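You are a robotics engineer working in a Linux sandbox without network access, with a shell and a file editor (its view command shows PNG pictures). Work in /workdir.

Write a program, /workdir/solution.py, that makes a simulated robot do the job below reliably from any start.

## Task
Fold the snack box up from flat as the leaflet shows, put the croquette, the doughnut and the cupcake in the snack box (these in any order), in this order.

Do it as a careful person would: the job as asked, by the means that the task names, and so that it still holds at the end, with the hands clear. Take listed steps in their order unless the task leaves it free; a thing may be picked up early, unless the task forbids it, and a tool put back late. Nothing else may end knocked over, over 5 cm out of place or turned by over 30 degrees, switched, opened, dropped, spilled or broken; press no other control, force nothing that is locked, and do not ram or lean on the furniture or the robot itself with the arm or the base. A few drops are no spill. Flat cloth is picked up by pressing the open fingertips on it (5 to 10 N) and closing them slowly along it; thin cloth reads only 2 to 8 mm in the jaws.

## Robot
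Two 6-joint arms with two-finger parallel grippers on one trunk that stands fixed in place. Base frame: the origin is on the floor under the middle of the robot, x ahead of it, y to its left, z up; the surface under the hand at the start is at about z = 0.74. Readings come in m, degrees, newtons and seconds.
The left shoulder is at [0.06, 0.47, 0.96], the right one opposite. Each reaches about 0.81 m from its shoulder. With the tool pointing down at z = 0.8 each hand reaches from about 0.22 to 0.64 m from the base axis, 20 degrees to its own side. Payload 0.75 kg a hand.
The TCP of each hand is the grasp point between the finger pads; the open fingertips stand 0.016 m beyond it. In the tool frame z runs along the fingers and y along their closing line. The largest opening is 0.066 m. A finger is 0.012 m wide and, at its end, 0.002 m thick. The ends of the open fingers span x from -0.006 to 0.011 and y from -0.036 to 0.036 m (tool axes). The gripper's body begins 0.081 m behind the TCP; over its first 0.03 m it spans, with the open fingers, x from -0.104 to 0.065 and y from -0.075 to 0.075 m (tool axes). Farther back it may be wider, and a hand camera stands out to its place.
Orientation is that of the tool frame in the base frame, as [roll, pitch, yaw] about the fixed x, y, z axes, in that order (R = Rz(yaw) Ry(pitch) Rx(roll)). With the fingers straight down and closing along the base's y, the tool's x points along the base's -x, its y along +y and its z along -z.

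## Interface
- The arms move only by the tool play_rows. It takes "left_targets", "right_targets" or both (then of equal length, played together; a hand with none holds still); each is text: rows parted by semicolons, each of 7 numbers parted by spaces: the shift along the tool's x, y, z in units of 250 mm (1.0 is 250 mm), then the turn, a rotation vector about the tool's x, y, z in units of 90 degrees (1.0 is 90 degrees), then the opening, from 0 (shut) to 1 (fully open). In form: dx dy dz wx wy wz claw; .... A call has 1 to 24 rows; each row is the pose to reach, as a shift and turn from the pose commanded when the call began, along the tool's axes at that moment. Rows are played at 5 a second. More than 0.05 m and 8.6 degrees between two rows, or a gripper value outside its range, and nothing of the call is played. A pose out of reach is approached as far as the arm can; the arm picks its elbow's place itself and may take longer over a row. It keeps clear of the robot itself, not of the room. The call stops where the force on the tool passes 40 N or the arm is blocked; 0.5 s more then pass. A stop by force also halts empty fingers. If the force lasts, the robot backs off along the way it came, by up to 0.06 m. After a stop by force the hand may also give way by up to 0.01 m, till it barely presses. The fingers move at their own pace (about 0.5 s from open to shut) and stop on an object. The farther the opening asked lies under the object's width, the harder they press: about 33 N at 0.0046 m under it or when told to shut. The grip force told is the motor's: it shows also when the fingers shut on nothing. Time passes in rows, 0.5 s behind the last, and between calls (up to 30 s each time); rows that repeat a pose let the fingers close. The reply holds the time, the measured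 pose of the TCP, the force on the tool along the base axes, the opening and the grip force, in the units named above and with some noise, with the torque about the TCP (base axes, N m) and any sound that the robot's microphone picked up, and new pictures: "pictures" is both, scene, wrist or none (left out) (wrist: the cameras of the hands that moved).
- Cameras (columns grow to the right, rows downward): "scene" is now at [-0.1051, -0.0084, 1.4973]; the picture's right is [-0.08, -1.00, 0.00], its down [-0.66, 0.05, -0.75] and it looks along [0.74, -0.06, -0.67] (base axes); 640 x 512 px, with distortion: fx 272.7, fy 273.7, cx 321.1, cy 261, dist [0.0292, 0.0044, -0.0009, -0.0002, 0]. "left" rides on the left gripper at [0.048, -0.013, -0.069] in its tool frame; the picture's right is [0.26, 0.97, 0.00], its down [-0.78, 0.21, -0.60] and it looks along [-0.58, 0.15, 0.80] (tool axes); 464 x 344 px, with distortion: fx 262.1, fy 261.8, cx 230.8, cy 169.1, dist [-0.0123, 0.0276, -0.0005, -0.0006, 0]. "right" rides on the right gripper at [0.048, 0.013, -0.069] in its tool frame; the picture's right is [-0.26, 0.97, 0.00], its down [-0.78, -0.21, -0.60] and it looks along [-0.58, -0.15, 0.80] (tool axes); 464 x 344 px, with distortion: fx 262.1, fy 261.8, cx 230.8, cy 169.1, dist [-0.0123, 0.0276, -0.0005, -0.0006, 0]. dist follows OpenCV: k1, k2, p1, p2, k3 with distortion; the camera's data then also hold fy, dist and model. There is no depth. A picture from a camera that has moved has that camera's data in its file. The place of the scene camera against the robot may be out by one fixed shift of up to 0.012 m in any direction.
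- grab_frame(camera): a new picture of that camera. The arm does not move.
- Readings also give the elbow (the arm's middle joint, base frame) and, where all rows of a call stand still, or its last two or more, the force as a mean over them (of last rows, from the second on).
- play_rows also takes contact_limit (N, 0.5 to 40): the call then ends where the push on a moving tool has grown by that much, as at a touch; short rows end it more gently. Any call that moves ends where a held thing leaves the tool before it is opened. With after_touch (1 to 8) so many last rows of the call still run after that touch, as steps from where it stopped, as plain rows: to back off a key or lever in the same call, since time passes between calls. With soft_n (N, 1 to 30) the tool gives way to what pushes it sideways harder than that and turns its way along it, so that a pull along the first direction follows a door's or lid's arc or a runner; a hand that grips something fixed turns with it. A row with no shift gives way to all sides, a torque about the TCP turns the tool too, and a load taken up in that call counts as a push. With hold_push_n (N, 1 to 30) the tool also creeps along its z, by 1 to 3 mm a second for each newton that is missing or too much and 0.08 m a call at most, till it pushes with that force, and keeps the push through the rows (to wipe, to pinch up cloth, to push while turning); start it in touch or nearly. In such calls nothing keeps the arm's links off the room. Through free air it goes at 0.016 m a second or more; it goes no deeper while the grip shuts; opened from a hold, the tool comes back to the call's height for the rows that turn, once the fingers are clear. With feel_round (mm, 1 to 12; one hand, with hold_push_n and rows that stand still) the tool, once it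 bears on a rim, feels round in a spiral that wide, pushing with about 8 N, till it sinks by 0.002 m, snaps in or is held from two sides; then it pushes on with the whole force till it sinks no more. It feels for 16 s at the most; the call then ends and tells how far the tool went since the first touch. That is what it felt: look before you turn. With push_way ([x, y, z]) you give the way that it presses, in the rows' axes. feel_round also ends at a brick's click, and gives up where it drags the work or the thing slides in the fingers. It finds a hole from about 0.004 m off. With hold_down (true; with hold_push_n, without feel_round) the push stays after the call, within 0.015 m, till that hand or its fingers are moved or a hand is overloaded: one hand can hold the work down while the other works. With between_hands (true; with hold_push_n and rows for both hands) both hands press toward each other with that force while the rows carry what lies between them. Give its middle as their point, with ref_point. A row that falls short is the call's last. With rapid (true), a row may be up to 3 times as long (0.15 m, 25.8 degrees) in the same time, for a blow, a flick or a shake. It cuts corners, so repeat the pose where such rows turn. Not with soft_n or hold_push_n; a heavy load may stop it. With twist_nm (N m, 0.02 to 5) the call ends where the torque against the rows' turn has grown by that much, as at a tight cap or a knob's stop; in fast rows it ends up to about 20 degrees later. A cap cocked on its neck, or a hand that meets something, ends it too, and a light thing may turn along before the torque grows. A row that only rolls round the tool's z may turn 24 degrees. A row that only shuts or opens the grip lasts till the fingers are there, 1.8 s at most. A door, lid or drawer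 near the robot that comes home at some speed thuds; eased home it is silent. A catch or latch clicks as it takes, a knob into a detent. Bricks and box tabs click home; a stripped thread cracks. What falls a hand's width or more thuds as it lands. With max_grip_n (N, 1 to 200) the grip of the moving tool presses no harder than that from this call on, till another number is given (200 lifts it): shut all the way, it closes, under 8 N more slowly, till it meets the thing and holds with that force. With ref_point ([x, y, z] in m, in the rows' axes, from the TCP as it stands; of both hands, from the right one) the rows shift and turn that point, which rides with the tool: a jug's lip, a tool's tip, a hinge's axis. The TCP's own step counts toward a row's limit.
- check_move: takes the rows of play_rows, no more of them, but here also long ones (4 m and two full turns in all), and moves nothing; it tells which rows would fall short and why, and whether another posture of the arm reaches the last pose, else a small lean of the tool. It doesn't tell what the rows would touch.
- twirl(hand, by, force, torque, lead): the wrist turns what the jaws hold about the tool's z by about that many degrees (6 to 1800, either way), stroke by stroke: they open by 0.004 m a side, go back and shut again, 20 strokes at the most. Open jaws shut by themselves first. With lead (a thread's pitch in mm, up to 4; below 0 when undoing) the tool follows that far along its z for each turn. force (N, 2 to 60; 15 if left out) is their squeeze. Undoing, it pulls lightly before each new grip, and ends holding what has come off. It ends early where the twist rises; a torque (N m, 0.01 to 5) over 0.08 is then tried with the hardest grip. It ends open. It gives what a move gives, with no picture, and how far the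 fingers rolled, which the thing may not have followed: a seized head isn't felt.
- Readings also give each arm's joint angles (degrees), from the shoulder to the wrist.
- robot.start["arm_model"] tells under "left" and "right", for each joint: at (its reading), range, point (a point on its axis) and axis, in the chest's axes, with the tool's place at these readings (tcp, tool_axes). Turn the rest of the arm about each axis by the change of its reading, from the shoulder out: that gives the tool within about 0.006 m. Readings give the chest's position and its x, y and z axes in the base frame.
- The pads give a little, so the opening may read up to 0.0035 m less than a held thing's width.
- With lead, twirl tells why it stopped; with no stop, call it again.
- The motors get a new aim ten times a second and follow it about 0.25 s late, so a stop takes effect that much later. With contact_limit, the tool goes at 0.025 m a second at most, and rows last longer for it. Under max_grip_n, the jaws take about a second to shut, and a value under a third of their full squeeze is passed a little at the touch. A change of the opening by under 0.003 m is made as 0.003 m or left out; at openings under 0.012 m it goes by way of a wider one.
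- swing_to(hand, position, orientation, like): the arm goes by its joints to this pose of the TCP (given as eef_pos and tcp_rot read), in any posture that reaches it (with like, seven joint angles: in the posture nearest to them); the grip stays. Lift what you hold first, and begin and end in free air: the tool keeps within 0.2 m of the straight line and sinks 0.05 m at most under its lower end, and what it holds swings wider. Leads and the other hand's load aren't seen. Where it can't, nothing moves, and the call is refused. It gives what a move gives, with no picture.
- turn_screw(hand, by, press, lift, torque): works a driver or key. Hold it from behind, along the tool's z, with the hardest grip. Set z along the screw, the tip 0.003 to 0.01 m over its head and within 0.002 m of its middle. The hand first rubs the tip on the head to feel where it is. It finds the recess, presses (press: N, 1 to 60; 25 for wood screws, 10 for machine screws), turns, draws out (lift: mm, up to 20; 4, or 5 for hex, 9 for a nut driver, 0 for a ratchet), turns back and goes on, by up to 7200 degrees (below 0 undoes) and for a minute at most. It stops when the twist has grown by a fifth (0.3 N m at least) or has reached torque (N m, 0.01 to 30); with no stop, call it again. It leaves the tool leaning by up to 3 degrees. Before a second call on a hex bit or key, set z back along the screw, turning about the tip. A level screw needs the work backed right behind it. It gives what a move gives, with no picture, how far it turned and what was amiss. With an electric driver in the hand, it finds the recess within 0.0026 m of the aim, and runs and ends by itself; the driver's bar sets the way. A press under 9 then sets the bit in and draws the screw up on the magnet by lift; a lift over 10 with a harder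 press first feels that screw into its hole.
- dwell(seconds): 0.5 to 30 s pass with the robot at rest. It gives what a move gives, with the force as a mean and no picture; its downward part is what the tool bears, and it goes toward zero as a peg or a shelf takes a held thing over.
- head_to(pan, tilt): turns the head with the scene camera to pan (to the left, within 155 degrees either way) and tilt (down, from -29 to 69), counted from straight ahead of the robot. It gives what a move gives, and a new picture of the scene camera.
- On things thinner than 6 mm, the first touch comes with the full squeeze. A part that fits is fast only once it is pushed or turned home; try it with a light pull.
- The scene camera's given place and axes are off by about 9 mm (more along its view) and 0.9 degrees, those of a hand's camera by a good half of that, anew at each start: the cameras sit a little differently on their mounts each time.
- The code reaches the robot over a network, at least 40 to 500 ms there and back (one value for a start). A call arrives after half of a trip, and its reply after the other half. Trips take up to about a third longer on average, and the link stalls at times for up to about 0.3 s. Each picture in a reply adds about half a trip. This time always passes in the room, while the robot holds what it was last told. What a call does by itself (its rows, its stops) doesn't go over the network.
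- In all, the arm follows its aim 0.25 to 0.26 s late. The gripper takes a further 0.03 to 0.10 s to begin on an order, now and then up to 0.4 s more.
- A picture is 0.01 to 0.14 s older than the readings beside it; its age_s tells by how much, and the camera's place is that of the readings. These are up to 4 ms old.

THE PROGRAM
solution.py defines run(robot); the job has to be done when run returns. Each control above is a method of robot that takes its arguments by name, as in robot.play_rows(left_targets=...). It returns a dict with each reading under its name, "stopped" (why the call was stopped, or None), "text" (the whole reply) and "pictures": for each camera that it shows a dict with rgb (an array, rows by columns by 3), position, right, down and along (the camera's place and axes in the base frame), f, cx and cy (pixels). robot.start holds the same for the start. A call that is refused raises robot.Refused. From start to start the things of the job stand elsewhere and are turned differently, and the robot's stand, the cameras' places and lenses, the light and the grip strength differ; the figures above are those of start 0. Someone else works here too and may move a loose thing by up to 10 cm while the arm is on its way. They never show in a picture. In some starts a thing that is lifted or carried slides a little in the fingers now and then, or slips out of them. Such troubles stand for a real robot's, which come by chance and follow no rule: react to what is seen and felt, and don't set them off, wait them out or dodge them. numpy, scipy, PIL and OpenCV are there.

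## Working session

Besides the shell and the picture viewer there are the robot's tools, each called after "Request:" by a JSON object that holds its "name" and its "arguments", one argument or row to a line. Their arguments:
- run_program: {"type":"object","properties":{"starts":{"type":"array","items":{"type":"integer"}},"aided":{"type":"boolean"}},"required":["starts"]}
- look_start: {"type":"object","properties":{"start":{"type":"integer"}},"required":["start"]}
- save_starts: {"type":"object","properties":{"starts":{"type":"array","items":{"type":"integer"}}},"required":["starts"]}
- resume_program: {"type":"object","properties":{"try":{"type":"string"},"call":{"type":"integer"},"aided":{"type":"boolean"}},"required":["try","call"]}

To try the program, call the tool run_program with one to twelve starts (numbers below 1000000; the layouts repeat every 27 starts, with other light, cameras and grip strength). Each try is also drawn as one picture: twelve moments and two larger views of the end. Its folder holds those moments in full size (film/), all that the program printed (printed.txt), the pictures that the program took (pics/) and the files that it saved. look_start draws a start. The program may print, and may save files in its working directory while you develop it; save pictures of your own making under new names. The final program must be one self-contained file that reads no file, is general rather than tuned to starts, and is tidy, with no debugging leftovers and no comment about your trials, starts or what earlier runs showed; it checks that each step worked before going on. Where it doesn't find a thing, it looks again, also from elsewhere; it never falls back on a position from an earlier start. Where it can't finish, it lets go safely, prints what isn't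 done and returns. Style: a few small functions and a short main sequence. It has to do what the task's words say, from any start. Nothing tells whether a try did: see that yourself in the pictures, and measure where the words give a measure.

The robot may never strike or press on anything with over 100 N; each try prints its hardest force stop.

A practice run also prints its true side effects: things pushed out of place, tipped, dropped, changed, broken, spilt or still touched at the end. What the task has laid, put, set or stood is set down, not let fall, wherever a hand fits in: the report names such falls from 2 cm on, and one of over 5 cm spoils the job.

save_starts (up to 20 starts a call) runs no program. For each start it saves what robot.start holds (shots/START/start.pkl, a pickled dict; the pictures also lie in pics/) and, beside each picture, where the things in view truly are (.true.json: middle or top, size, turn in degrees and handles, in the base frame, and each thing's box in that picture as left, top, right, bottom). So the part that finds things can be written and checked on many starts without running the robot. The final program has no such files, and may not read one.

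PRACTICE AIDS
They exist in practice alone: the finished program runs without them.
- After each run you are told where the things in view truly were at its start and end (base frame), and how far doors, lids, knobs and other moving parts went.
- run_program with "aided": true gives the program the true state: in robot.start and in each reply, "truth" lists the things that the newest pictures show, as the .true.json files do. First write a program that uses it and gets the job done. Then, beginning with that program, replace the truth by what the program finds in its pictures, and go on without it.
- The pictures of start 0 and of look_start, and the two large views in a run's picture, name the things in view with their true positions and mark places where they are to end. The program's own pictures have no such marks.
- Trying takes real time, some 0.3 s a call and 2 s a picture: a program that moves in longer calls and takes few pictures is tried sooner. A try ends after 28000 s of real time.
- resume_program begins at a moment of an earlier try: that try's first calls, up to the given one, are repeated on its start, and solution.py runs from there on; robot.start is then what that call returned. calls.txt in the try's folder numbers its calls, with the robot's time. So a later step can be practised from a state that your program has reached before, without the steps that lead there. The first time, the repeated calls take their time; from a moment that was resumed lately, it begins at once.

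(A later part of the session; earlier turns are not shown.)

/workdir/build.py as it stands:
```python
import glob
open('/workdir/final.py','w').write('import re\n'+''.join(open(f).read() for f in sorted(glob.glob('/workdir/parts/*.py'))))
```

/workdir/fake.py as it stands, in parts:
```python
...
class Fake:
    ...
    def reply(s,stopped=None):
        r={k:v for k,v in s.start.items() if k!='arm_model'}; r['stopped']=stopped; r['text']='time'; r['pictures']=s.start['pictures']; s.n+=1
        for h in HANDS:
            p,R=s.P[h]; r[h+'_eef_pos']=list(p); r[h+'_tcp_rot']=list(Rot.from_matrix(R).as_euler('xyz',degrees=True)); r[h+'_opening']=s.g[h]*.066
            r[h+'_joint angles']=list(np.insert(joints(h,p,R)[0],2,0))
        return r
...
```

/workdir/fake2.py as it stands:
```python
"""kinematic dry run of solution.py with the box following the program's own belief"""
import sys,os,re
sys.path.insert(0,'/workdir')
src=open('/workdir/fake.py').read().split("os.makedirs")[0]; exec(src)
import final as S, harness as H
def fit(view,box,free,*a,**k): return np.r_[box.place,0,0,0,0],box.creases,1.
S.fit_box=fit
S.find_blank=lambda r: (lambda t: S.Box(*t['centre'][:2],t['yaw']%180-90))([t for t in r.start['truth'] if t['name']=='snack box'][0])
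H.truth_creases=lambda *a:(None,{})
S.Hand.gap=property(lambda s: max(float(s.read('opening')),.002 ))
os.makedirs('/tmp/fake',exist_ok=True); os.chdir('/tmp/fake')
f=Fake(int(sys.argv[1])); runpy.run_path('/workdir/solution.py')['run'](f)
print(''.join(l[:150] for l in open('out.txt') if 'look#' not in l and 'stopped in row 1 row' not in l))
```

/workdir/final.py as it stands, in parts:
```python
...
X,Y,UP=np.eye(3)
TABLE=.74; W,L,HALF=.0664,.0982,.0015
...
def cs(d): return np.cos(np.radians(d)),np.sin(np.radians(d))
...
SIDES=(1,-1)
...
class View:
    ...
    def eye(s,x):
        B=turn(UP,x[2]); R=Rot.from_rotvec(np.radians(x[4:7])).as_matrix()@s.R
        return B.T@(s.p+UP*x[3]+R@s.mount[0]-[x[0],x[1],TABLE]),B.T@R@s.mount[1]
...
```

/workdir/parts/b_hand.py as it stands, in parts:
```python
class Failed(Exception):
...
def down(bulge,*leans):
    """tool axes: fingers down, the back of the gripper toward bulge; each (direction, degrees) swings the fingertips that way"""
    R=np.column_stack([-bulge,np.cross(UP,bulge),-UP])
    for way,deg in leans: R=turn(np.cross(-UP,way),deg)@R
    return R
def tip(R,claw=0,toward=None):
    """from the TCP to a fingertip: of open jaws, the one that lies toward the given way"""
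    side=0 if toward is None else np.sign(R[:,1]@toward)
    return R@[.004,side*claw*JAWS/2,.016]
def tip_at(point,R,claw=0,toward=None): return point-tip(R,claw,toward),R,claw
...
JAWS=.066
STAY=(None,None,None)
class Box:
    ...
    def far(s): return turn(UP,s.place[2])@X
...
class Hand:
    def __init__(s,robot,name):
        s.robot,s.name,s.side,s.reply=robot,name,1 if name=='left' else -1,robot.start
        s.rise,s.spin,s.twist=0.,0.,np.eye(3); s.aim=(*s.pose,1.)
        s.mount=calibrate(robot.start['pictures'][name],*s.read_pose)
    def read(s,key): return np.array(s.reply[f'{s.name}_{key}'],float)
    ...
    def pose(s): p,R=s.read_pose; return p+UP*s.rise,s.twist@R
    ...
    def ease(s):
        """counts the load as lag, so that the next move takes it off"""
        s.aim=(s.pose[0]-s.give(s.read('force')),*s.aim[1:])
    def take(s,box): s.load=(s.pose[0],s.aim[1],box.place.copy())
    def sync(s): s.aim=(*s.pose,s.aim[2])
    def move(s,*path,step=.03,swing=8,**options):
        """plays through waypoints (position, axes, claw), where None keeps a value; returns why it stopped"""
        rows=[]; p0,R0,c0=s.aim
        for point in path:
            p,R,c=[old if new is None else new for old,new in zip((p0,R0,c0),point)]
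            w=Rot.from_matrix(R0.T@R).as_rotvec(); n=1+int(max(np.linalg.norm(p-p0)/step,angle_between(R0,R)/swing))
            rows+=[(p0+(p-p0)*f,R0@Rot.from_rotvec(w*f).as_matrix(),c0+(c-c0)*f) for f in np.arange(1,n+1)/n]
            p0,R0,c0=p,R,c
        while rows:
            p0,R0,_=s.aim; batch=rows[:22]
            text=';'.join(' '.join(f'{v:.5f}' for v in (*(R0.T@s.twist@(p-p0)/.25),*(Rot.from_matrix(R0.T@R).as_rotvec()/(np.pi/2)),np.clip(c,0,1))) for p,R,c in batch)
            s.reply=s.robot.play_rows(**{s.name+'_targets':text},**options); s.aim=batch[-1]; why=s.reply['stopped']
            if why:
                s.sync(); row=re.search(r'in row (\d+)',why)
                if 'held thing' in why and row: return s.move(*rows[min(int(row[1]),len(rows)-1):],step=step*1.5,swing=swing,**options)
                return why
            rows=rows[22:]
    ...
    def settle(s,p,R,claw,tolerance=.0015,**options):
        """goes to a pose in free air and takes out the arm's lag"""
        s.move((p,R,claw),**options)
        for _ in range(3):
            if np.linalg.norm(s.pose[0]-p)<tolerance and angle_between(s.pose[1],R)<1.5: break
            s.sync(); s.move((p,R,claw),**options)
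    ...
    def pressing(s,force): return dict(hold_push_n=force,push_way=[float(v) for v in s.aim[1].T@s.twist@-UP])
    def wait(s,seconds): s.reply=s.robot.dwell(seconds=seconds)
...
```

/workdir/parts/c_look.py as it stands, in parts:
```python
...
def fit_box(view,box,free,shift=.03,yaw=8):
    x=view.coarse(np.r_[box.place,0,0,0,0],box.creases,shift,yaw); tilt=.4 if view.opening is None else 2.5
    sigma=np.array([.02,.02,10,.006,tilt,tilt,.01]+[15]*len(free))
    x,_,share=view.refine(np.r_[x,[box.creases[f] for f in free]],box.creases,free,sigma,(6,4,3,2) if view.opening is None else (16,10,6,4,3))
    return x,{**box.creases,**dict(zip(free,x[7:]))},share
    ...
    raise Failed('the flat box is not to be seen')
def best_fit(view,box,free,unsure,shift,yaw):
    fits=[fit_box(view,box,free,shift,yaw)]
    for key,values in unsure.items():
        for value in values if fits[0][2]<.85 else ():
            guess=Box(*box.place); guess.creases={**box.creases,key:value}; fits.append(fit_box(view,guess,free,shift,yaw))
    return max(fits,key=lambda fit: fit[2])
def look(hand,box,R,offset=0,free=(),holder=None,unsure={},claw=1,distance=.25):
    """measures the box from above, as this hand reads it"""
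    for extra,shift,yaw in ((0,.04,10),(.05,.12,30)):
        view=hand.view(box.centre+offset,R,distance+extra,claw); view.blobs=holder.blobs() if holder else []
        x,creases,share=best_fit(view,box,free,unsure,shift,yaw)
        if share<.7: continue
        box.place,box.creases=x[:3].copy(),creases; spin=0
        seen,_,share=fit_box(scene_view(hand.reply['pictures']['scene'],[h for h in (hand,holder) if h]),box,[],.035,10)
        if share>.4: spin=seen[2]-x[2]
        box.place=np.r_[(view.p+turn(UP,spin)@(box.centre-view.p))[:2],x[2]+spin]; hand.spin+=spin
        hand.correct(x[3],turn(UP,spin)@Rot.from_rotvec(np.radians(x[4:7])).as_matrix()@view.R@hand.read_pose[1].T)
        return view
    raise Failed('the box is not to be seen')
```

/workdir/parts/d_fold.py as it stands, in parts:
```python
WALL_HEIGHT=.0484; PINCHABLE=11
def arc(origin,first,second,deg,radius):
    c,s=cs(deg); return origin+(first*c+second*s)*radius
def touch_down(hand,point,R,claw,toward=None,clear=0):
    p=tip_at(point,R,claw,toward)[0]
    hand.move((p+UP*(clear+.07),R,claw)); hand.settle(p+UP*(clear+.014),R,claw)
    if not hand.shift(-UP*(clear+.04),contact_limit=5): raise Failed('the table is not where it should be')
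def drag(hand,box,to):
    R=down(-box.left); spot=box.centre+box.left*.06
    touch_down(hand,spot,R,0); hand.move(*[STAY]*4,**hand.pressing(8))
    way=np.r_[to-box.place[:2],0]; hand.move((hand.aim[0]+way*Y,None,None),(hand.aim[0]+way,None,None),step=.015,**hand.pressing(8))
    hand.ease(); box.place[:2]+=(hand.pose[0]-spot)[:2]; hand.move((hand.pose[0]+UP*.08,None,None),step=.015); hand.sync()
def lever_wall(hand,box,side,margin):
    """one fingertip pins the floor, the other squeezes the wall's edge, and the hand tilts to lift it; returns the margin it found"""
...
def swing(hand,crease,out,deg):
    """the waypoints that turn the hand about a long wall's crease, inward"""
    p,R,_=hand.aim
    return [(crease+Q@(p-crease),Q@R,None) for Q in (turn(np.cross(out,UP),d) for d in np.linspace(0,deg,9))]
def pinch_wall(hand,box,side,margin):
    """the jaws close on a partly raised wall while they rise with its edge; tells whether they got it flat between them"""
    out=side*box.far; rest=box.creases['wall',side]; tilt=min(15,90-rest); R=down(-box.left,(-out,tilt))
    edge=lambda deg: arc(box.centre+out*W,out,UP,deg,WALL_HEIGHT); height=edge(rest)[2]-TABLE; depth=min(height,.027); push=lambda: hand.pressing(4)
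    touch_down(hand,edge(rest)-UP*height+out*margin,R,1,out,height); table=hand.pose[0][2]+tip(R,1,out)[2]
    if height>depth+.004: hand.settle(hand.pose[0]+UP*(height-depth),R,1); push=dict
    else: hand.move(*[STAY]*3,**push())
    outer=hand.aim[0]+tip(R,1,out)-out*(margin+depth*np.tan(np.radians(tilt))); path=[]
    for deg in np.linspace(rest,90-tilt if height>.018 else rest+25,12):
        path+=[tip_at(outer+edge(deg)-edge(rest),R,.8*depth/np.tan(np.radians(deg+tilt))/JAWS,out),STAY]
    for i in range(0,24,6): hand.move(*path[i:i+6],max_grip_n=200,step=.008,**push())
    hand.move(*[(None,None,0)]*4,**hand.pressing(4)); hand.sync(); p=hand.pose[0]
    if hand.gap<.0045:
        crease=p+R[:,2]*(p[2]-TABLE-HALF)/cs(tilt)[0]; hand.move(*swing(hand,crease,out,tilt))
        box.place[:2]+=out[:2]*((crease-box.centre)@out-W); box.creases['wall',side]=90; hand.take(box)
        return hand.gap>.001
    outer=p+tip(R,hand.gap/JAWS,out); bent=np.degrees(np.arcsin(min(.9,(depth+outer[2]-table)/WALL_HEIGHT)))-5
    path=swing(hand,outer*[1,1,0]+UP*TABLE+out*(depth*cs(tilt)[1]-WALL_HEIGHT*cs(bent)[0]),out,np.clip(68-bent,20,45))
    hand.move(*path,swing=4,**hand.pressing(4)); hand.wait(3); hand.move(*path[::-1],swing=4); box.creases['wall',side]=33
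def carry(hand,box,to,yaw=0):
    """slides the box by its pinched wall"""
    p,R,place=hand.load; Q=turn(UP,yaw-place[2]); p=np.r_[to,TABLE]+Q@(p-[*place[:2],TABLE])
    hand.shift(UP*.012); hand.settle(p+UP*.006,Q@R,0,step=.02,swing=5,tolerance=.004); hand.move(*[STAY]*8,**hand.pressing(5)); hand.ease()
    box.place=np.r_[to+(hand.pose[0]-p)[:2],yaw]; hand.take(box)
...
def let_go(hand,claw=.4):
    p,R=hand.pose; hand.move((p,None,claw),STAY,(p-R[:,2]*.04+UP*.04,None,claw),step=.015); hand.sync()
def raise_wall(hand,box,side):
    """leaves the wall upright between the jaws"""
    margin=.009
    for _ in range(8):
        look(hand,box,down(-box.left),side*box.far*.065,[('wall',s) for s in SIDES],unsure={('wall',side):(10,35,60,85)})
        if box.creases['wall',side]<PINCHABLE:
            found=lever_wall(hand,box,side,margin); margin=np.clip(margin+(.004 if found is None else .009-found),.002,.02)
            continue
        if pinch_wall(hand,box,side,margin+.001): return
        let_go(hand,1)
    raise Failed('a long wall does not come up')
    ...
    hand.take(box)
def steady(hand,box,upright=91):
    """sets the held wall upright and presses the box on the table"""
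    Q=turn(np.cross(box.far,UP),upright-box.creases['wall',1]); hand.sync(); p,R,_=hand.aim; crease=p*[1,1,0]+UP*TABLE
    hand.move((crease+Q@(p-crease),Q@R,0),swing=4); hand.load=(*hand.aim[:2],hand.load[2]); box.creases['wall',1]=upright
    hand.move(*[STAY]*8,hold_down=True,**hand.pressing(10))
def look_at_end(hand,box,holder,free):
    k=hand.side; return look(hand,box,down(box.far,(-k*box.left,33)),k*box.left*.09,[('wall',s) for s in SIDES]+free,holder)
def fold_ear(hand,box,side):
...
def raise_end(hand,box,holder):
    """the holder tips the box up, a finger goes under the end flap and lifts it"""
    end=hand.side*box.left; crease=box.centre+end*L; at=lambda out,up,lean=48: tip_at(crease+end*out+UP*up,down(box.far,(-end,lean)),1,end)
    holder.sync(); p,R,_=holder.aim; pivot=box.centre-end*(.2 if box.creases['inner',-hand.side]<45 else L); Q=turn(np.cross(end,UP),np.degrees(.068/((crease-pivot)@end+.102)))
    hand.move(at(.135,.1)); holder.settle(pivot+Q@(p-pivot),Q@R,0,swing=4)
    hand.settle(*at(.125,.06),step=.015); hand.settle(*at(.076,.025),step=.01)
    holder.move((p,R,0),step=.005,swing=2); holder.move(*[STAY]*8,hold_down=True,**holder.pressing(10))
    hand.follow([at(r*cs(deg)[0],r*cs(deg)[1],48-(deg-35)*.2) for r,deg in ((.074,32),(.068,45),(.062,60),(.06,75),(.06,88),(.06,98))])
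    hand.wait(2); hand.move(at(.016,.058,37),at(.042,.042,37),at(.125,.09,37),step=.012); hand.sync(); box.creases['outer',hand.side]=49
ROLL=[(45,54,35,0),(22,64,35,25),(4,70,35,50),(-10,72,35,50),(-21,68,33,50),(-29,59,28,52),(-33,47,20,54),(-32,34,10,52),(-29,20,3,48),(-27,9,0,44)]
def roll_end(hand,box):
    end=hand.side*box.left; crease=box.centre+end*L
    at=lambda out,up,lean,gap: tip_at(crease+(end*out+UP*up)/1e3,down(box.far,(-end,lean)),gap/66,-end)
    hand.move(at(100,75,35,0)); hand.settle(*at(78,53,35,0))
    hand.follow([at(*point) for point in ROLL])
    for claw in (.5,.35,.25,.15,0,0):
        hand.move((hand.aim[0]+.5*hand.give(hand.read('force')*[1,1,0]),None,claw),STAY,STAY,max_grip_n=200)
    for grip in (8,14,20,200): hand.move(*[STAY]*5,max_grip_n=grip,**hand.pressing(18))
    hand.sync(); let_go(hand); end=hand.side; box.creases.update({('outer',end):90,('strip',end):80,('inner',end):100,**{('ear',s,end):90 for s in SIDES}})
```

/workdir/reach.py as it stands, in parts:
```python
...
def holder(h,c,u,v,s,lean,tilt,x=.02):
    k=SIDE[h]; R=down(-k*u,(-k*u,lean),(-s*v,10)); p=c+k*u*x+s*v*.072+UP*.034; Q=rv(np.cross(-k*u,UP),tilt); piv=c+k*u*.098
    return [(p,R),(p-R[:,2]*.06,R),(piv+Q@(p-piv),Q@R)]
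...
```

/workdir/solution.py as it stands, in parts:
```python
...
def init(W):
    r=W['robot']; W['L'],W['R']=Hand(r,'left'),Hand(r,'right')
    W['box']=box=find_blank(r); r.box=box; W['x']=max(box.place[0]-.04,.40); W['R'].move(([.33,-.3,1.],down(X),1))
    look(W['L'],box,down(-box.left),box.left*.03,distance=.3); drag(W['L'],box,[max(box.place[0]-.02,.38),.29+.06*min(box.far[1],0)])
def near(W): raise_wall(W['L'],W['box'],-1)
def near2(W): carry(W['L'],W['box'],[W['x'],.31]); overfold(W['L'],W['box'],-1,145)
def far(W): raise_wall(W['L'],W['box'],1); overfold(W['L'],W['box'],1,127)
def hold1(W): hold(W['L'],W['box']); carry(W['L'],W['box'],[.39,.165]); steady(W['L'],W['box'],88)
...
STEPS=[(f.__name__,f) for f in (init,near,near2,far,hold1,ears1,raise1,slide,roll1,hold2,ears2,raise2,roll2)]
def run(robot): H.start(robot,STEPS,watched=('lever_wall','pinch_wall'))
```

```bash
cd /workdir && cp -r parts parts_old63 && python3 - <<'E'
import re
f='parts/d_fold.py'; s=open(f).read()
s=s.replace('PINCHABLE=11','PINCHABLE=17')
a=s.index('def pinch_wall'); b=s.index('def carry')
s=s[:a]+'''def grab_wall(hand,box,side,R,along=0):
    out=side*box.far; p=arc(box.centre+along+out*W+UP*HALF,out,UP,box.creases['wall',side],.033)
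    hand.move((p-R[:,2]*.06+UP*.04,R,.55)); hand.settle(p-R[:,2]*.06,R,.55); hand.settle(p,R,.55,step=.015)
    hand.move(*[(None,None,0)]*4,max_grip_n=200)
def scoop_wall(hand,box,side,R,tilt,margin):
    """the jaws close on a partly raised wall while they rise with its edge"""
    out=side*box.far; rest=box.creases['wall',side]; edge=lambda deg: arc(box.centre+out*W,out,UP,deg,WALL_HEIGHT); depth=edge(rest)[2]-TABLE
    touch_down(hand,edge(rest)-UP*depth+out*margin,R,1,out,depth); table=hand.pose[0][2]+tip(R,1,out)[2]
    hand.move(*[STAY]*3,**hand.pressing(4)); outer=hand.aim[0]+tip(R,1,out)-out*(margin+depth*np.tan(np.radians(tilt))); path=[]
    for deg in np.linspace(rest,90-tilt if depth>.018 else rest+25,12):
        path+=[tip_at(outer+edge(deg)-edge(rest),R,.8*depth/np.tan(np.radians(deg+tilt))/JAWS,out),STAY]
    for i in range(0,24,6): hand.move(*path[i:i+6],max_grip_n=200,step=.008,**hand.pressing(4))
    hand.move(*[(None,None,0)]*4,**hand.pressing(4)); hand.sync()
    if hand.gap<.0045: return
    outer=hand.pose[0]+tip(R,hand.gap/JAWS,out); bent=np.degrees(np.arcsin(min(.9,(depth+outer[2]-table)/WALL_HEIGHT)))-5
    path=swing(hand,outer*[1,1,0]+UP*TABLE+out*(depth*cs(tilt)[1]-WALL_HEIGHT*cs(bent)[0]),out,np.clip(68-bent,20,45))
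    hand.move(*path,swing=4,**hand.pressing(4)); hand.wait(3); hand.move(*path[::-1],swing=4); box.creases['wall',side]=33
def pinch_wall(hand,box,side,margin):
    """tells whether the wall ends upright and flat between the jaws"""
    out=side*box.far; steep=box.creases['wall',side]>50; tilt=min(20,90-box.creases['wall',side]) if steep else 15; R=down(-box.left,(-out,tilt))
    if steep: grab_wall(hand,box,side,R); hand.move(*[STAY]*4,**hand.pressing(4)); hand.sync()
    else: scoop_wall(hand,box,side,R,tilt,margin)
    if not .001<hand.gap<.0045: return False
    p=hand.pose[0]; crease=p+R[:,2]*(p[2]-TABLE-HALF)/cs(tilt)[0]; hand.move(*swing(hand,crease,out,tilt))
    box.place[:2]+=out[:2]*((crease-box.centre)@out-W); box.creases['wall',side]=90; hand.take(box)
    return hand.gap>.001
'''+s[b:]
a=s.index('def raise_wall'); b=s.index('def steady')
s=s[:a]+'''def raise_wall(hand,box,side,spot):
    """leaves the wall upright between the jaws"""
    margin=.009
    for _ in range(12):
        look(hand,box,down(-box.left),side*box.far*.065,[('wall',s) for s in SIDES],guesses=[{('wall',side):deg} for deg in (10,35,60,85)])
        if np.linalg.norm(box.place[:2]-spot)>.07: drag(hand,box,spot)
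        elif box.creases['wall',side]<PINCHABLE:
            found=lever_wall(hand,box,side,margin); margin=np.clip(margin+(.004 if found is None else .009-found),.002,.02)
        elif pinch_wall(hand,box,side,margin+.001): return
        else: let_go(hand,1)
    raise Failed('a long wall does not come up')
def hold(hand,box,lean=35):
    k=hand.side; look(hand,box,down(-k*box.left),box.far*.03,[('wall',s) for s in SIDES])
    grab_wall(hand,box,1,down(-k*box.left,(-k*box.left,lean),(-box.far,90-box.creases['wall',1])),k*box.left*.02)
    if hand.gap<.001: raise Failed('the wall is not in the jaws')
    hand.take(box)
'''+s[b:]
s=s.replace('''def look_at_end(hand,box,holder,free):
    k=hand.side; return look(hand,box,down(box.far,(-k*box.left,33)),k*box.left*.09,[('wall',s) for s in SIDES]+free,holder)''','''def look_at_end(hand,box,holder,free,guesses=()):
    k=hand.side; return look(hand,box,down(box.far,(-k*box.left,33)),k*box.left*.09,[('wall',1)]+free,holder,guesses)''')
s=s.replace('''    holder.sync(); p,R,_=holder.aim; pivot=box.centre-end*(.2 if box.creases['inner',-hand.side]<45 else L); Q=''','''    holder.sync(); p,R,_=holder.aim; holder.ease(); holder.settle(p+UP*.006,R,0,tolerance=.003); pivot=box.centre-end*.2; Q=''')
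s=s.replace('''ROLL=[(45,54,35,0),(22,64,35,25),(4,70,35,50),(-10,72,35,50),(-21,68,33,50),(-29,59,28,52),(-33,47,20,54),(-32,34,10,52),(-29,20,3,48),(-27,9,0,44)]''','''ROLL=[(45,54,35,0),(24,72,35,25),(4,82,35,50),(-12,83,35,50),(-25,75,33,50),(-33,62,28,52),(-34,47,20,54),(-31,34,10,52),(-27,20,3,48),(-26,9,0,44)]''')
a=s.index('    for grip in (8,14,20,200)')
s=s[:a]+'''    for grip in (8,14,20,200):
        if hand.clicks-before<2: hand.move(*[STAY]*5,max_grip_n=grip,**hand.pressing(18))
    hand.sync(); let_go(hand); end=hand.side; box.creases.update({('outer',end):90,('strip',end):80,('inner',end):100,**{('ear',s,end):90 for s in SIDES}})
    return hand.clicks-before
'''
s=s.replace('''    end=hand.side*box.left; crease=box.centre+end*L
    at=lambda out,up,lean,gap''','''    end=hand.side*box.left; crease=box.centre+end*L; before=hand.clicks
    at=lambda out,up,lean,gap''')
open(f,'w').write(s)
f='parts/b_hand.py'; s=open(f).read()
s=s.replace("s.rise,s.spin,s.twist=0.,0.,np.eye(3);","s.rise,s.spin,s.twist,s.clicks=0.,0.,np.eye(3),0;")
s=s.replace("s.aim=batch[-1]; why=s.reply['stopped']","s.aim=batch[-1]; why=s.reply['stopped']; s.clicks+=s.reply['text'].count('click')")
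open(f,'w').write(s)
f='parts/c_look.py'; s=open(f).read()
s=s.replace('''def best_fit(view,box,free,unsure,shift,yaw):
    fits=[fit_box(view,box,free,shift,yaw)]
    for key,values in unsure.items():
        for value in values if fits[0][2]<.85 else ():
            guess=Box(*box.place); guess.creases={**box.creases,key:value}; fits.append(fit_box(view,guess,free,shift,yaw))
''','''def best_fit(view,box,free,guesses,shift,yaw):
    fits=[fit_box(view,box,free,shift,yaw)]
    for creases in guesses if fits[0][2]<.85 else ():
        guess=Box(*box.place); guess.creases={**box.creases,**creases}; fits.append(fit_box(view,guess,free,shift,yaw))
''').replace('unsure={}','guesses=()').replace('free,unsure,shift','free,guesses,shift')
open(f,'w').write(s)
f='solution.py'; s=open(f).read()
s=s.replace("drag(W['L'],box,[max(box.place[0]-.02,.38),.29+.06*min(box.far[1],0)])","W['spot']=np.array([max(box.place[0]-.02,.40),.29+.06*min(box.far[1],0)]); drag(W['L'],box,W['spot'])")
s=s.replace("raise_wall(W['L'],W['box'],-1)","raise_wall(W['L'],W['box'],-1,W['spot'])").replace("raise_wall(W['L'],W['box'],1)","raise_wall(W['L'],W['box'],1,[W['x'],.31])")
s=s.replace("watched=('lever_wall','pinch_wall')","watched=('lever_wall','pinch_wall','roll_end')")
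open(f,'w').write(s)
E
python3 build.py && python3 fake2.py 3 | tail -20
```

```text
 ! #101 0s touch_down:273<scoop_wall l[300 298 25] F[0 0 0] o66 g0 stopped in row 2 row's line 
  pinch_wall #108 1.0 o2 
== near #108 0s 
== near2 #116 0s 
  lever_wall #144  o66 
  lever_wall #172  o66 
  lever_wall #200  o66 
 ! #205 0s touch_down:273<scoop_wall l[504 306 25] F[0 0 0] o66 g0 stopped in row 2 row's line 
  pinch_wall #212 1.0 o2 
== far #217 0s 
== hold1 #228 0s 
== ears1 #244 0s 
== raise1 #263 0s 
== slide #270 0s 
== roll1 #295 0s 
== hold2 #308 0s 
== ears2 #324 0s 
== raise2 #342 0s 
== roll2 #369 0s 
```

Request:
{"name": "run_program", "arguments": {
  "starts": [2,7,12,15,16,21],
  "aided": true
}}

```text
start 2: the program ran to its end; ended at 475 s after 299 calls; force stops 1, the hardest at 40 N; side effects: snack box back is still touched; picture: runs/064_start2/film.png
truly, at the start (base frame, m): snack box middle [0.42, 0.098, 0.741], turned -82.0 degrees; croquette middle [0.436, -0.241, 0.759], turned 42.0 degrees; snack box inside top [0.424, 0.099, 0.743], turned -82.0 degrees; doughnut middle [0.493, -0.305, 0.756], turned 42.0 degrees; cupcake middle [0.551, -0.371, 0.763], turned 42.0 degrees; snack box front wall middle [0.331, 0.086, 0.741], turned to 0.0 degrees (shut 90.0, open 0.0); snack box right front ear middle [0.349, -0.037, 0.741], turned to 0.0 degrees (shut 90.0, open 0.0); snack box right outer wall middle [0.437, -0.023, 0.741], turned to 0.0 degrees (shut 90.0, open 0.0); snack box right wall top middle [0.441, -0.05, 0.741], turned to 0.0 degrees (shut 90.0, open 0.0); snack box right inner wall middle [0.445, -0.077, 0.741], turned to 0.0 degrees (shut 90.0, open 0.0); snack box left front ear middle [0.315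, 0.209, 0.741], turned to 0.0 degrees (shut 90.0, open 0.0); snack box back wall middle [0.51, 0.111, 0.741], turned to 0.0 degrees (shut 90.0, open 0.0); snack box left outer wall middle [0.404, 0.219, 0.741], turned to 0.0 degrees (shut 90.0, open 0.0); snack box right back ear middle [0.526, -0.013, 0.741], turned to 0.0 degrees (shut 90.0, open 0.0); snack box left wall top middle [0.4, 0.247, 0.741], turned to 0.0 degrees (shut 90.0, open 0.0); snack box left inner wall middle [0.396, 0.273, 0.741], turned to 0.0 degrees (shut 90.0, open 0.0)
truly, at the end (base frame, m): snack box middle [0.394, 0.086, 0.742], turned -90.0 degrees; croquette middle [0.436, -0.241, 0.759], turned 42.0 degrees; snack box inside top [0.398, 0.086, 0.743], turned -90.0 degrees; doughnut middle [0.493, -0.305, 0.756], turned 42.0 degrees; cupcake middle [0.551, -0.371, 0.763], turned 42.0 degrees; snack box back wall middle [0.461, 0.085, 0.766], turned to 88.8 degrees (shut 90.0, open 0.0); snack box left back ear middle [0.462, 0.21, 0.764], turned to -0.1 degrees (shut 90.0, open 0.0); snack box left outer wall middle [0.395, 0.208, 0.742], turned to 1.1 degrees (shut 90.0, open 0.0); snack box front wall middle [0.323, 0.087, 0.765], turned to 79.5 degrees (shut 90.0, open 0.0); snack box right back ear middle [0.455, -0.038, 0.764], turned to 9.9 degrees (shut 90.0, open 0.0); snack box left wall top middle [0.395, 0.236, 0.743], turned to 1.2 degrees (shut 90.0, open 0.0); snack box right front ear middle [0.352, -0.011, 0.769], turned to 84.9 degrees (shut 90.0, open 0.0); snack box right outer wall middle [0.393, -0.037, 0.742], turned to 0.5 degrees (shut 90.0, open 0.0); snack box left front ear middle [0.324, 0.211, 0.764], turned to -0.7 degrees (shut 90.0, open 0.0);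 snack box left inner wall middle [0.396, 0.263, 0.744], turned to 1.3 degrees (shut 90.0, open 0.0); snack box right wall top middle [0.393, -0.064, 0.742], turned to 1.0 degrees (shut 90.0, open 0.0)
truly, parts that move: snack box front wall turns from 90 (shut) to 0 (open) degrees: 0 at the start, 0 to 142.9 on the way, 79.5 at the end; snack box right front ear turns from 90 (shut) to 0 (open) degrees: 0 at the start, -13.6 to 146.4 on the way, 84.9 at the end; snack box right outer wall turns from 90 (shut) to 0 (open) degrees: 0 at the start, -5.4 to 2.8 on the way, 0.5 at the end; snack box right wall top turns from 90 (shut) to 0 (open) degrees: 0 at the start, -1.7 to 11.8 on the way, 1 at the end; snack box right inner wall turns from 90 (shut) to 0 (open) degrees: 0 at the start, 0 to 59.7 on the way, 31.3 at the end; snack box left front ear turns from 90 (shut) to 0 (open) degrees: 0 at the start, -13.6 to 0.3 on the way, -0.7 at the end; snack box back wall turns from 90 (shut) to 0 (open) degrees: 0 at the start, 0 to 130.1 on the way, 88.8 at the end; snack box left outer wall turns from 90 (shut) to 0 (open) degrees: 0 at the start, 0 to 2.4 on the way, 1.1 at the end

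start 7: the program ran to its end; ended at 544 s after 304 calls; force stops 0; side effects: snack box back is still touched; picture: runs/064_start7/film.png
truly, at the start (base frame, m): snack box middle [0.327, 0.101, 0.741], turned -131.0 degrees; croquette middle [0.375, -0.237, 0.759], turned 59.0 degrees; snack box inside top [0.33, 0.098, 0.743], turned -131.0 degrees; doughnut middle [0.448, -0.281, 0.756], turned 59.0 degrees; cupcake middle [0.523, -0.327, 0.763], turned 59.0 degrees; snack box right outer wall middle [0.246, 0.009, 0.741], turned to 0.0 degrees (shut 90.0, open 0.0); cake tray middle [0.448, -0.281, 0.746], turned 59.0 degrees; snack box right wall top middle [0.228, -0.012, 0.741], turned to 0.0 degrees (shut 90.0, open 0.0); snack box right back ear middle [0.311, -0.052, 0.741], turned to 0.0 degrees (shut 90.0, open 0.0); snack box back wall middle [0.395, 0.041, 0.741], turned to 0.0 degrees (shut 90.0, open 0.0); snack box right inner wall middle [0.21, -0.032, 0.741], turned to 0.0 degrees (shut 90.0, open 0.0); snack box front wall middle [0.259, 0.16, 0.741], turned to 0.0 degrees (shut 90.0, open 0.0); snack box left outer wall middle [0.408, 0.192, 0.741], turned to 0.0 degrees (shut 90.0, open 0.0); snack box left back ear middle [0.476, 0.135, 0.741], turned to 0.0 degrees (shut 90.0, open 0.0); snack box left front ear middle [0.342, 0.253, 0.741], turned to 0.0 degrees (shut 90.0, open 0.0); snack box left wall top middle [0.426, 0.213, 0.741], turned to 0.0 degrees (shut 90.0, open 0.0)
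truly, at the end (base frame, m): snack box middle [0.373, 0.059, 0.742], turned -92.0 degrees; croquette middle [0.375, -0.237, 0.759], turned 59.0 degrees; snack box inside top [0.377, 0.059, 0.743], turned -92.0 degrees; doughnut middle [0.448, -0.281, 0.756], turned 59.0 degrees; cupcake middle [0.523, -0.327, 0.763], turned 59.0 degrees; snack box back wall middle [0.439, 0.057, 0.766], turned to 90.3 degrees (shut 90.0, open 0.0); snack box left back ear middle [0.443, 0.181, 0.764], turned to 0.0 degrees (shut 90.0, open 0.0); snack box right back ear middle [0.407, -0.037, 0.764], turned to 89.7 degrees (shut 90.0, open 0.0); snack box left outer wall middle [0.376, 0.182, 0.742], turned to 0.7 degrees (shut 90.0, open 0.0); snack box front wall middle [0.303, 0.061, 0.765], turned to 81.9 degrees (shut 90.0, open 0.0); snack box right inner wall middle [0.37, -0.047, 0.795], turned to 70.8 degrees (shut 90.0, open 0.0); snack box left wall top middle [0.377, 0.209, 0.742], turned to 1.2 degrees (shut 90.0, open 0.0); snack box right outer wall middle [0.37, -0.054, 0.761], turned to 52.0 degrees (shut 90.0, open 0.0); snack box right front ear middle [0.329, -0.037, 0.768], turned to 85.0 degrees (shut 90.0, open 0.0); snack box right wall top middle [0.369, -0.069, 0.783], turned to 34.0 degrees (shut 90.0, open 0.0); snack box left front ear middle [0.306, 0.185, 0.764], turned to -0.7 degrees (shut 90.0, open 0.0)
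truly, parts that move: snack box right outer wall turns from 90 (shut) to 0 (open) degrees: 0 at the start, 0 to 91.3 on the way, 52 at the end; snack box right wall top turns from 90 (shut) to 0 (open) degrees: 0 at the start, -0.1 to 60.2 on the way, 34 at the end; snack box right back ear turns from 90 (shut) to 0 (open) degrees: 0 at the start, 0 to 157.2 on the way, 89.7 at the end; snack box back wall turns from 90 (shut) to 0 (open) degrees: 0 at the start, 0 to 129.1 on the way, 90.3 at the end; snack box right inner wall turns from 90 (shut) to 0 (open) degrees: 0 at the start, 0 to 120.1 on the way, 70.8 at the end; snack box front wall turns from 90 (shut) to 0 (open) degrees: 0 at the start, 0 to 138.9 on the way, 81.9 at the end; snack box left outer wall turns from 90 (shut) to 0 (open) degrees: 0 at the start, 0 to 2.2 on the way, 0.7 at the end; snack box left back ear turns from 90 (shut) to 0 (open) degrees: 0 at the start, 0 to 0.8 on the way, 0 at the end

start 12: the program ran to its end; ended at 484 s after 288 calls; force stops 0; side effects: none; picture: runs/064_start12/film.png
truly, at the start (base frame, m): snack box middle [0.386, 0.219, 0.741], turned 126.0 degrees; croquette middle [0.472, -0.147, 0.759], turned 43.0 degrees; snack box inside top [0.383, 0.217, 0.743], turned 126.0 degrees; doughnut middle [0.53, -0.209, 0.756], turned 43.0 degrees; cupcake middle [0.59, -0.274, 0.763], turned 43.0 degrees; snack box back wall middle [0.313, 0.166, 0.741], turned to 0.0 degrees (shut 90.0, open 0.0); snack box left outer wall middle [0.459, 0.121, 0.741], turned to 0.0 degrees (shut 90.0, open 0.0); snack box left back ear middle [0.388, 0.066, 0.741], turned to 0.0 degrees (shut 90.0, open 0.0); snack box front wall middle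 [0.459, 0.273, 0.741], turned to 0.0 degrees (shut 90.0, open 0.0); snack box left wall top middle [0.475, 0.099, 0.741], turned to 0.0 degrees (shut 90.0, open 0.0); snack box right outer wall middle [0.314, 0.318, 0.741], turned to 0.0 degrees (shut 90.0, open 0.0); snack box left front ear middle [0.532, 0.172, 0.741], turned to 0.0 degrees (shut 90.0, open 0.0); snack box left inner wall middle [0.491, 0.077, 0.741], turned to 0.0 degrees (shut 90.0, open 0.0); cake tray middle [0.53, -0.209, 0.746], turned 43.0 degrees; snack box right back ear middle [0.241, 0.267, 0.741], turned to 0.0 degrees (shut 90.0, open 0.0); snack box right wall top middle [0.298, 0.34, 0.741], turned to 0.0 degrees (shut 90.0, open 0.0)
truly, at the end (base frame, m): snack box middle [0.394, 0.073, 0.747], turned 89.0 degrees; croquette middle [0.472, -0.147, 0.759], turned 43.0 degrees; snack box inside top [0.389, 0.073, 0.748], turned 89.0 degrees; doughnut middle [0.53, -0.209, 0.756], turned 43.0 degrees; cupcake middle [0.59, -0.274, 0.763], turned 43.0 degrees; snack box left inner wall middle [0.388, -0.031, 0.796], turned to 64.7 degrees (shut 90.0, open 0.0); snack box left wall top middle [0.389, -0.055, 0.788], turned to 53.0 degrees (shut 90.0, open 0.0); snack box left back ear middle [0.351, -0.025, 0.769], turned to 83.0 degrees (shut 90.0, open 0.0); snack box left outer wall middle [0.391, -0.041, 0.766], turned to 51.5 degrees (shut 90.0, open 0.0); snack box left front ear middle [0.482, -0.044, 0.773], turned to -43.2 degrees (shut 90.0, open 0.0); snack box front wall middle [0.463, 0.072, 0.777], turned to 77.6 degrees (shut 90.0, open 0.0); snack box back wall middle [0.323, 0.073, 0.765], turned to 84.6 degrees (shut 90.0, open 0.0); snack box right inner wall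 middle [0.395, 0.249, 0.75], turned to 1.2 degrees (shut 90.0, open 0.0); snack box right back ear middle [0.322, 0.198, 0.763], turned to -5.3 degrees (shut 90.0, open 0.0); snack box right wall top middle [0.395, 0.223, 0.748], turned to 1.2 degrees (shut 90.0, open 0.0); snack box right outer wall middle [0.395, 0.195, 0.748], turned to 1.1 degrees (shut 90.0, open 0.0)
truly, parts that move: snack box back wall turns from 90 (shut) to 0 (open) degrees: 0 at the start, 0 to 144.5 on the way, 84.6 at the end; snack box left outer wall turns from 90 (shut) to 0 (open) degrees: 0 at the start, 0 to 89.8 on the way, 51.5 at the end; snack box left back ear turns from 90 (shut) to 0 (open) degrees: 0 at the start, -17.8 to 139 on the way, 83 at the end; snack box front wall turns from 90 (shut) to 0 (open) degrees: 0 at the start, 0 to 129.4 on the way, 77.6 at the end; snack box left wall top turns from 90 (shut) to 0 (open) degrees: 0 at the start, 0 to 95.3 on the way, 53 at the end; snack box right outer wall turns from 90 (shut) to 0 (open) degrees: 0 at the start, 0 to 2.4 on the way, 1.1 at the end; snack box left front ear turns from 90 (shut) to 0 (open) degrees: 0 at the start, -78.7 to 1 on the way, -43.2 at the end; snack box left inner wall turns from 90 (shut) to 0 (open) degrees: 0 at the start, 0 to 109.8 on the way, 64.7 at the end

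start 15: the program ran to its end; ended at 488 s after 289 calls; force stops 0; side effects: snack box back is still touched; picture: runs/064_start15/film.png
truly, at the start (base frame, m): snack box middle [0.344, 0.155, 0.741], turned -142.0 degrees; croquette middle [0.388, -0.213, 0.759], turned 69.0 degrees; snack box inside top [0.347, 0.151, 0.743], turned -142.0 degrees; doughnut middle [0.467, -0.243, 0.756], turned 69.0 degrees; cupcake middle [0.549, -0.274, 0.763], turned 69.0 degrees; snack box back wall middle [0.4, 0.083, 0.741], turned to 0.0 degrees (shut 90.0, open 0.0); snack box right back ear middle [0.301, 0.008, 0.741], turned to 0.0 degrees (shut 90.0, open 0.0); snack box right outer wall middle [0.248, 0.079, 0.741], turned to 0.0 degrees (shut 90.0, open 0.0); snack box right wall top middle [0.226, 0.063, 0.741], turned to 0.0 degrees (shut 90.0, open 0.0); snack box right inner wall middle [0.205, 0.046, 0.741], turned to 0.0 degrees (shut 90.0, open 0.0); snack box front wall middle [0.289, 0.226, 0.741], turned to 0.0 degrees (shut 90.0, open 0.0); snack box left back ear middle [0.497, 0.16, 0.741], turned to 0.0 degrees (shut 90.0, open 0.0); snack box left outer wall middle [0.441, 0.23, 0.741], turned to 0.0 degrees (shut 90.0, open 0.0); cake tray middle [0.467, -0.243, 0.746], turned 69.0 degrees; snack box left wall top middle [0.463, 0.247, 0.741], turned to 0.0 degrees (shut 90.0, open 0.0); snack box left front ear middle [0.388, 0.301, 0.741], turned to 0.0 degrees (shut 90.0, open 0.0)
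truly, at the end (base frame, m): snack box middle [0.382, 0.084, 0.743], turned -90.0 degrees; croquette middle [0.388, -0.213, 0.759], turned 69.0 degrees; snack box inside top [0.386, 0.084, 0.744], turned -90.0 degrees; doughnut middle [0.467, -0.243, 0.756], turned 69.0 degrees; snack box back wall middle [0.449, 0.083, 0.766], turned to 90.7 degrees (shut 90.0, open 0.0); snack box right inner wall middle [0.382, -0.008, 0.768], turned to 98.2 degrees (shut 90.0, open 0.0); snack box right wall top middle [0.383, -0.012, 0.792], turned to 80.8 degrees (shut 90.0, open 0.0); snack box right outer wall middle [0.382, -0.015, 0.767], turned to 89.5 degrees (shut 90.0, open 0.0); snack box front wall middle [0.315, 0.084, 0.769], turned to 87.9 degrees (shut 90.0, open 0.0); snack box left back ear middle [0.449, 0.208, 0.764], turned to -0.0 degrees (shut 90.0, open 0.0); snack box left front ear middle [0.315, 0.208, 0.767], turned to -0.7 degrees (shut 90.0, open 0.0); snack box left outer wall middle [0.382, 0.206, 0.743], turned to 0.6 degrees (shut 90.0, open 0.0); snack box left wall top middle [0.382, 0.234, 0.744], turned to 1.2 degrees (shut 90.0, open 0.0); snack box left inner wall middle [0.383, 0.26, 0.745], turned to 1.2 degrees (shut 90.0, open 0.0); snack box leaflet middle [0.682, 0.187, 0.873], turned -107.0 degrees; cake tray middle [0.467, -0.243, 0.746], turned 69.0 degrees
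truly, parts that move: snack box back wall turns from 90 (shut) to 0 (open) degrees: 0 at the start, 0 to 127.5 on the way, 90.7 at the end; snack box right back ear turns from 90 (shut) to 0 (open) degrees: 0 at the start, 0 to 160.4 on the way, 89.6 at the end; snack box right outer wall turns from 90 (shut) to 0 (open) degrees: 0 at the start, 0 to 91.4 on the way, 89.5 at the end; snack box right wall top turns from 90 (shut) to 0 (open) degrees: 0 at the start, -0.2 to 98.4 on the way, 80.8 at the end; snack box right inner wall turns from 90 (shut) to 0 (open) degrees: 0 at the start, 0 to 106.4 on the way, 98.2 at the end; snack box front wall turns from 90 (shut) to 0 (open) degrees: 0 at the start, 0 to 143.4 on the way, 87.9 at the end; snack box left back ear turns from 90 (shut) to 0 (open) degrees: 0 at the start, 0 to 0.4 on the way, -0 at the end; snack box left outer wall turns from 90 (shut) to 0 (open) degrees: 0 at the start, 0 to 2.2 on the way, 0.6 at the end

start 16: the program ran to its end; ended at 483 s after 317 calls; force stops 1, the hardest at 40 N; side effects: none; picture: runs/064_start16/film.png
truly, at the start (base frame, m): snack box middle [0.371, 0.198, 0.741], turned 84.0 degrees; croquette middle [0.377, -0.23, 0.759], turned 78.0 degrees; snack box inside top [0.367, 0.199, 0.743], turned 84.0 degrees; doughnut middle [0.46, -0.247, 0.756], turned 78.0 degrees; cupcake middle [0.546, -0.265, 0.763], turned 78.0 degrees; snack box left outer wall middle [0.357, 0.077, 0.741], turned to 0.0 degrees (shut 90.0, open 0.0); snack box back wall middle [0.281, 0.209, 0.741], turned to 0.0 degrees (shut 90.0, open 0.0); snack box left back ear middle [0.268, 0.085, 0.741], turned to 0.0 degrees (shut 90.0, open 0.0); snack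 box left wall top middle [0.354, 0.05, 0.741], turned to 0.0 degrees (shut 90.0, open 0.0); snack box left inner wall middle [0.351, 0.023, 0.741], turned to 0.0 degrees (shut 90.0, open 0.0); snack box front wall middle [0.461, 0.188, 0.741], turned to 0.0 degrees (shut 90.0, open 0.0); snack box left front ear middle [0.446, 0.065, 0.741], turned to 0.0 degrees (shut 90.0, open 0.0); snack box right outer wall middle [0.385, 0.32, 0.741], turned to 0.0 degrees (shut 90.0, open 0.0); snack box right back ear middle [0.296, 0.332, 0.741], turned to 0.0 degrees (shut 90.0, open 0.0); cake tray middle [0.46, -0.247, 0.746], turned 78.0 degrees; snack box right wall top middle [0.388, 0.347, 0.741], turned to 0.0 degrees (shut 90.0, open 0.0)
truly, at the end (base frame, m): snack box middle [0.354, 0.106, 0.741], turned 79.0 degrees; croquette middle [0.377, -0.23, 0.759], turned 78.0 degrees; snack box inside top [0.35, 0.107, 0.743], turned 79.0 degrees; doughnut middle [0.46, -0.247, 0.756], turned 78.0 degrees; cupcake middle [0.546, -0.265, 0.763], turned 78.0 degrees; snack box front wall middle [0.42, 0.093, 0.766], turned to 90.2 degrees (shut 90.0, open 0.0); snack box left front ear middle [0.372, 0.006, 0.764], turned to 89.6 degrees (shut 90.0, open 0.0); snack box left inner wall middle [0.337, 0.016, 0.767], turned to 96.0 degrees (shut 90.0, open 0.0); snack box left wall top middle [0.336, 0.013, 0.79], turned to 83.1 degrees (shut 90.0, open 0.0); snack box left outer wall middle [0.335, 0.009, 0.766], turned to 89.4 degrees (shut 90.0, open 0.0); snack box left back ear middle [0.299, 0.02, 0.765], turned to 89.6 degrees (shut 90.0, open 0.0); snack box right front ear middle [0.443, 0.215, 0.764], turned to 0.2 degrees (shut 90.0, open 0.0); snack box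 back wall middle [0.288, 0.119, 0.766], turned to 87.9 degrees (shut 90.0, open 0.0); snack box leaflet middle [0.679, 0.123, 0.873], turned -81.0 degrees; snack box right outer wall middle [0.378, 0.226, 0.742], turned to 0.0 degrees (shut 90.0, open 0.0); snack box right back ear middle [0.31, 0.241, 0.764], turned to -4.0 degrees (shut 90.0, open 0.0)
truly, parts that move: snack box left outer wall turns from 90 (shut) to 0 (open) degrees: 0 at the start, 0 to 91.1 on the way, 89.4 at the end; snack box back wall turns from 90 (shut) to 0 (open) degrees: 0 at the start, 0 to 144 on the way, 87.9 at the end; snack box left back ear turns from 90 (shut) to 0 (open) degrees: 0 at the start, -16.6 to 135.1 on the way, 89.6 at the end; snack box left wall top turns from 90 (shut) to 0 (open) degrees: 0 at the start, -0.1 to 99.2 on the way, 83.1 at the end; snack box left inner wall turns from 90 (shut) to 0 (open) degrees: 0 at the start, -0.1 to 99.2 on the way, 96 at the end; snack box front wall turns from 90 (shut) to 0 (open) degrees: 0 at the start, 0 to 128 on the way, 90.2 at the end; snack box left front ear turns from 90 (shut) to 0 (open) degrees: 0 at the start, 0 to 153.3 on the way, 89.6 at the end; snack box right outer wall turns from 90 (shut) to 0 (open) degrees: 0 at the start, 0 to 2.4 on the way, 0 at the end

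start 21: the program ran to its end; ended at 618 s after 407 calls; force stops 1, the hardest at 40 N; side effects: snack box front is still touched; picture: runs/064_start21/film.png
truly, at the start (base frame, m): snack box middle [0.321, 0.117, 0.741], turned 101.0 degrees; croquette middle [0.298, -0.375, 0.759], turned 146.0 degrees; snack box inside top [0.318, 0.116, 0.743], turned 101.0 degrees; doughnut middle [0.346, -0.305, 0.756], turned 146.0 degrees; cupcake middle [0.396, -0.233, 0.763], turned 146.0 degrees; cake tray middle [0.346, -0.305, 0.746], turned 146.0 degrees; snack box left outer wall middle [0.345, -0.003, 0.741], turned to 0.0 degrees (shut 90.0, open 0.0); snack box front wall middle [0.41, 0.135, 0.741], turned to 0.0 degrees (shut 90.0, open 0.0); snack box left wall top middle [0.351, -0.03, 0.741], turned to 0.0 degrees (shut 90.0, open 0.0); snack box left front ear middle [0.433, 0.013, 0.741], turned to 0.0 degrees (shut 90.0, open 0.0); snack box back wall middle [0.233, 0.1, 0.741], turned to 0.0 degrees (shut 90.0, open 0.0); snack box left inner wall middle [0.356, -0.056, 0.741], turned to 0.0 degrees (shut 90.0, open 0.0); snack box left back ear middle [0.258, -0.022, 0.741], turned to 0.0 degrees (shut 90.0, open 0.0); snack box right outer wall middle [0.298, 0.237, 0.741], turned to 0.0 degrees (shut 90.0, open 0.0); snack box right front ear middle [0.385, 0.257, 0.741], turned to 0.0 degrees (shut 90.0, open 0.0); snack box right wall top middle [0.292, 0.264, 0.741], turned to 0.0 degrees (shut 90.0, open 0.0)
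truly, at the end (base frame, m): snack box middle [0.403, 0.087, 0.742], turned 91.0 degrees; croquette middle [0.298, -0.375, 0.759], turned 146.0 degrees; snack box inside top [0.399, 0.087, 0.743], turned 91.0 degrees; doughnut middle [0.346, -0.305, 0.756], turned 146.0 degrees; cupcake middle [0.396, -0.233, 0.763], turned 146.0 degrees; snack box front wall middle [0.47, 0.087, 0.766], turned to 88.8 degrees (shut 90.0, open 0.0); snack box left front ear middle [0.442, -0.008, 0.765], turned to 88.8 degrees (shut 90.0, open 0.0); snack box left inner wall middle [0.404, -0.022, 0.795], turned to 70.5 degrees (shut 90.0, open 0.0); snack box left outer wall middle [0.405, -0.027, 0.76], turned to 49.6 degrees (shut 90.0, open 0.0); snack box right front ear middle [0.44, 0.184, 0.765], turned to 86.3 degrees (shut 90.0, open 0.0); snack box left wall top middle [0.405, -0.043, 0.782], turned to 33.1 degrees (shut 90.0, open 0.0); snack box left back ear middle [0.363, -0.014, 0.768], turned to 79.9 degrees (shut 90.0, open 0.0); snack box back wall middle [0.333, 0.086, 0.765], turned to 81.4 degrees (shut 90.0, open 0.0); snack box right inner wall middle [0.402, 0.194, 0.796], turned to 70.1 degrees (shut 90.0, open 0.0); snack box right outer wall middle [0.402, 0.2, 0.761], turned to 51.8 degrees (shut 90.0, open 0.0); snack box right back ear middle [0.361, 0.186, 0.768], turned to 80.6 degrees (shut 90.0, open 0.0)
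truly, parts that move: snack box left outer wall turns from 90 (shut) to 0 (open) degrees: 0 at the start, 0 to 90.7 on the way, 49.6 at the end; snack box front wall turns from 90 (shut) to 0 (open) degrees: 0 at the start, 0 to 129.3 on the way, 88.8 at the end; snack box left wall top turns from 90 (shut) to 0 (open) degrees: 0 at the start, 0 to 59.6 on the way, 33.1 at the end; snack box left front ear turns from 90 (shut) to 0 (open) degrees: 0 at the start, 0 to 152.5 on the way, 88.8 at the end; snack box back wall turns from 90 (shut) to 0 (open) degrees: 0 at the start, 0 to 138.8 on the way, 81.4 at the end; snack box left inner wall turns from 90 (shut) to 0 (open) degrees: 0 at the start, 0 to 121.2 on the way, 70.5 at the end; snack box left back ear turns from 90 (shut) to 0 (open) degrees: 0 at the start, -9 to 130.9 on the way, 79.9 at the end; snack box right outer wall turns from 90 (shut) to 0 (open) degrees: 0 at the start, 0 to 90.8 on the way, 51.8 at the end
```

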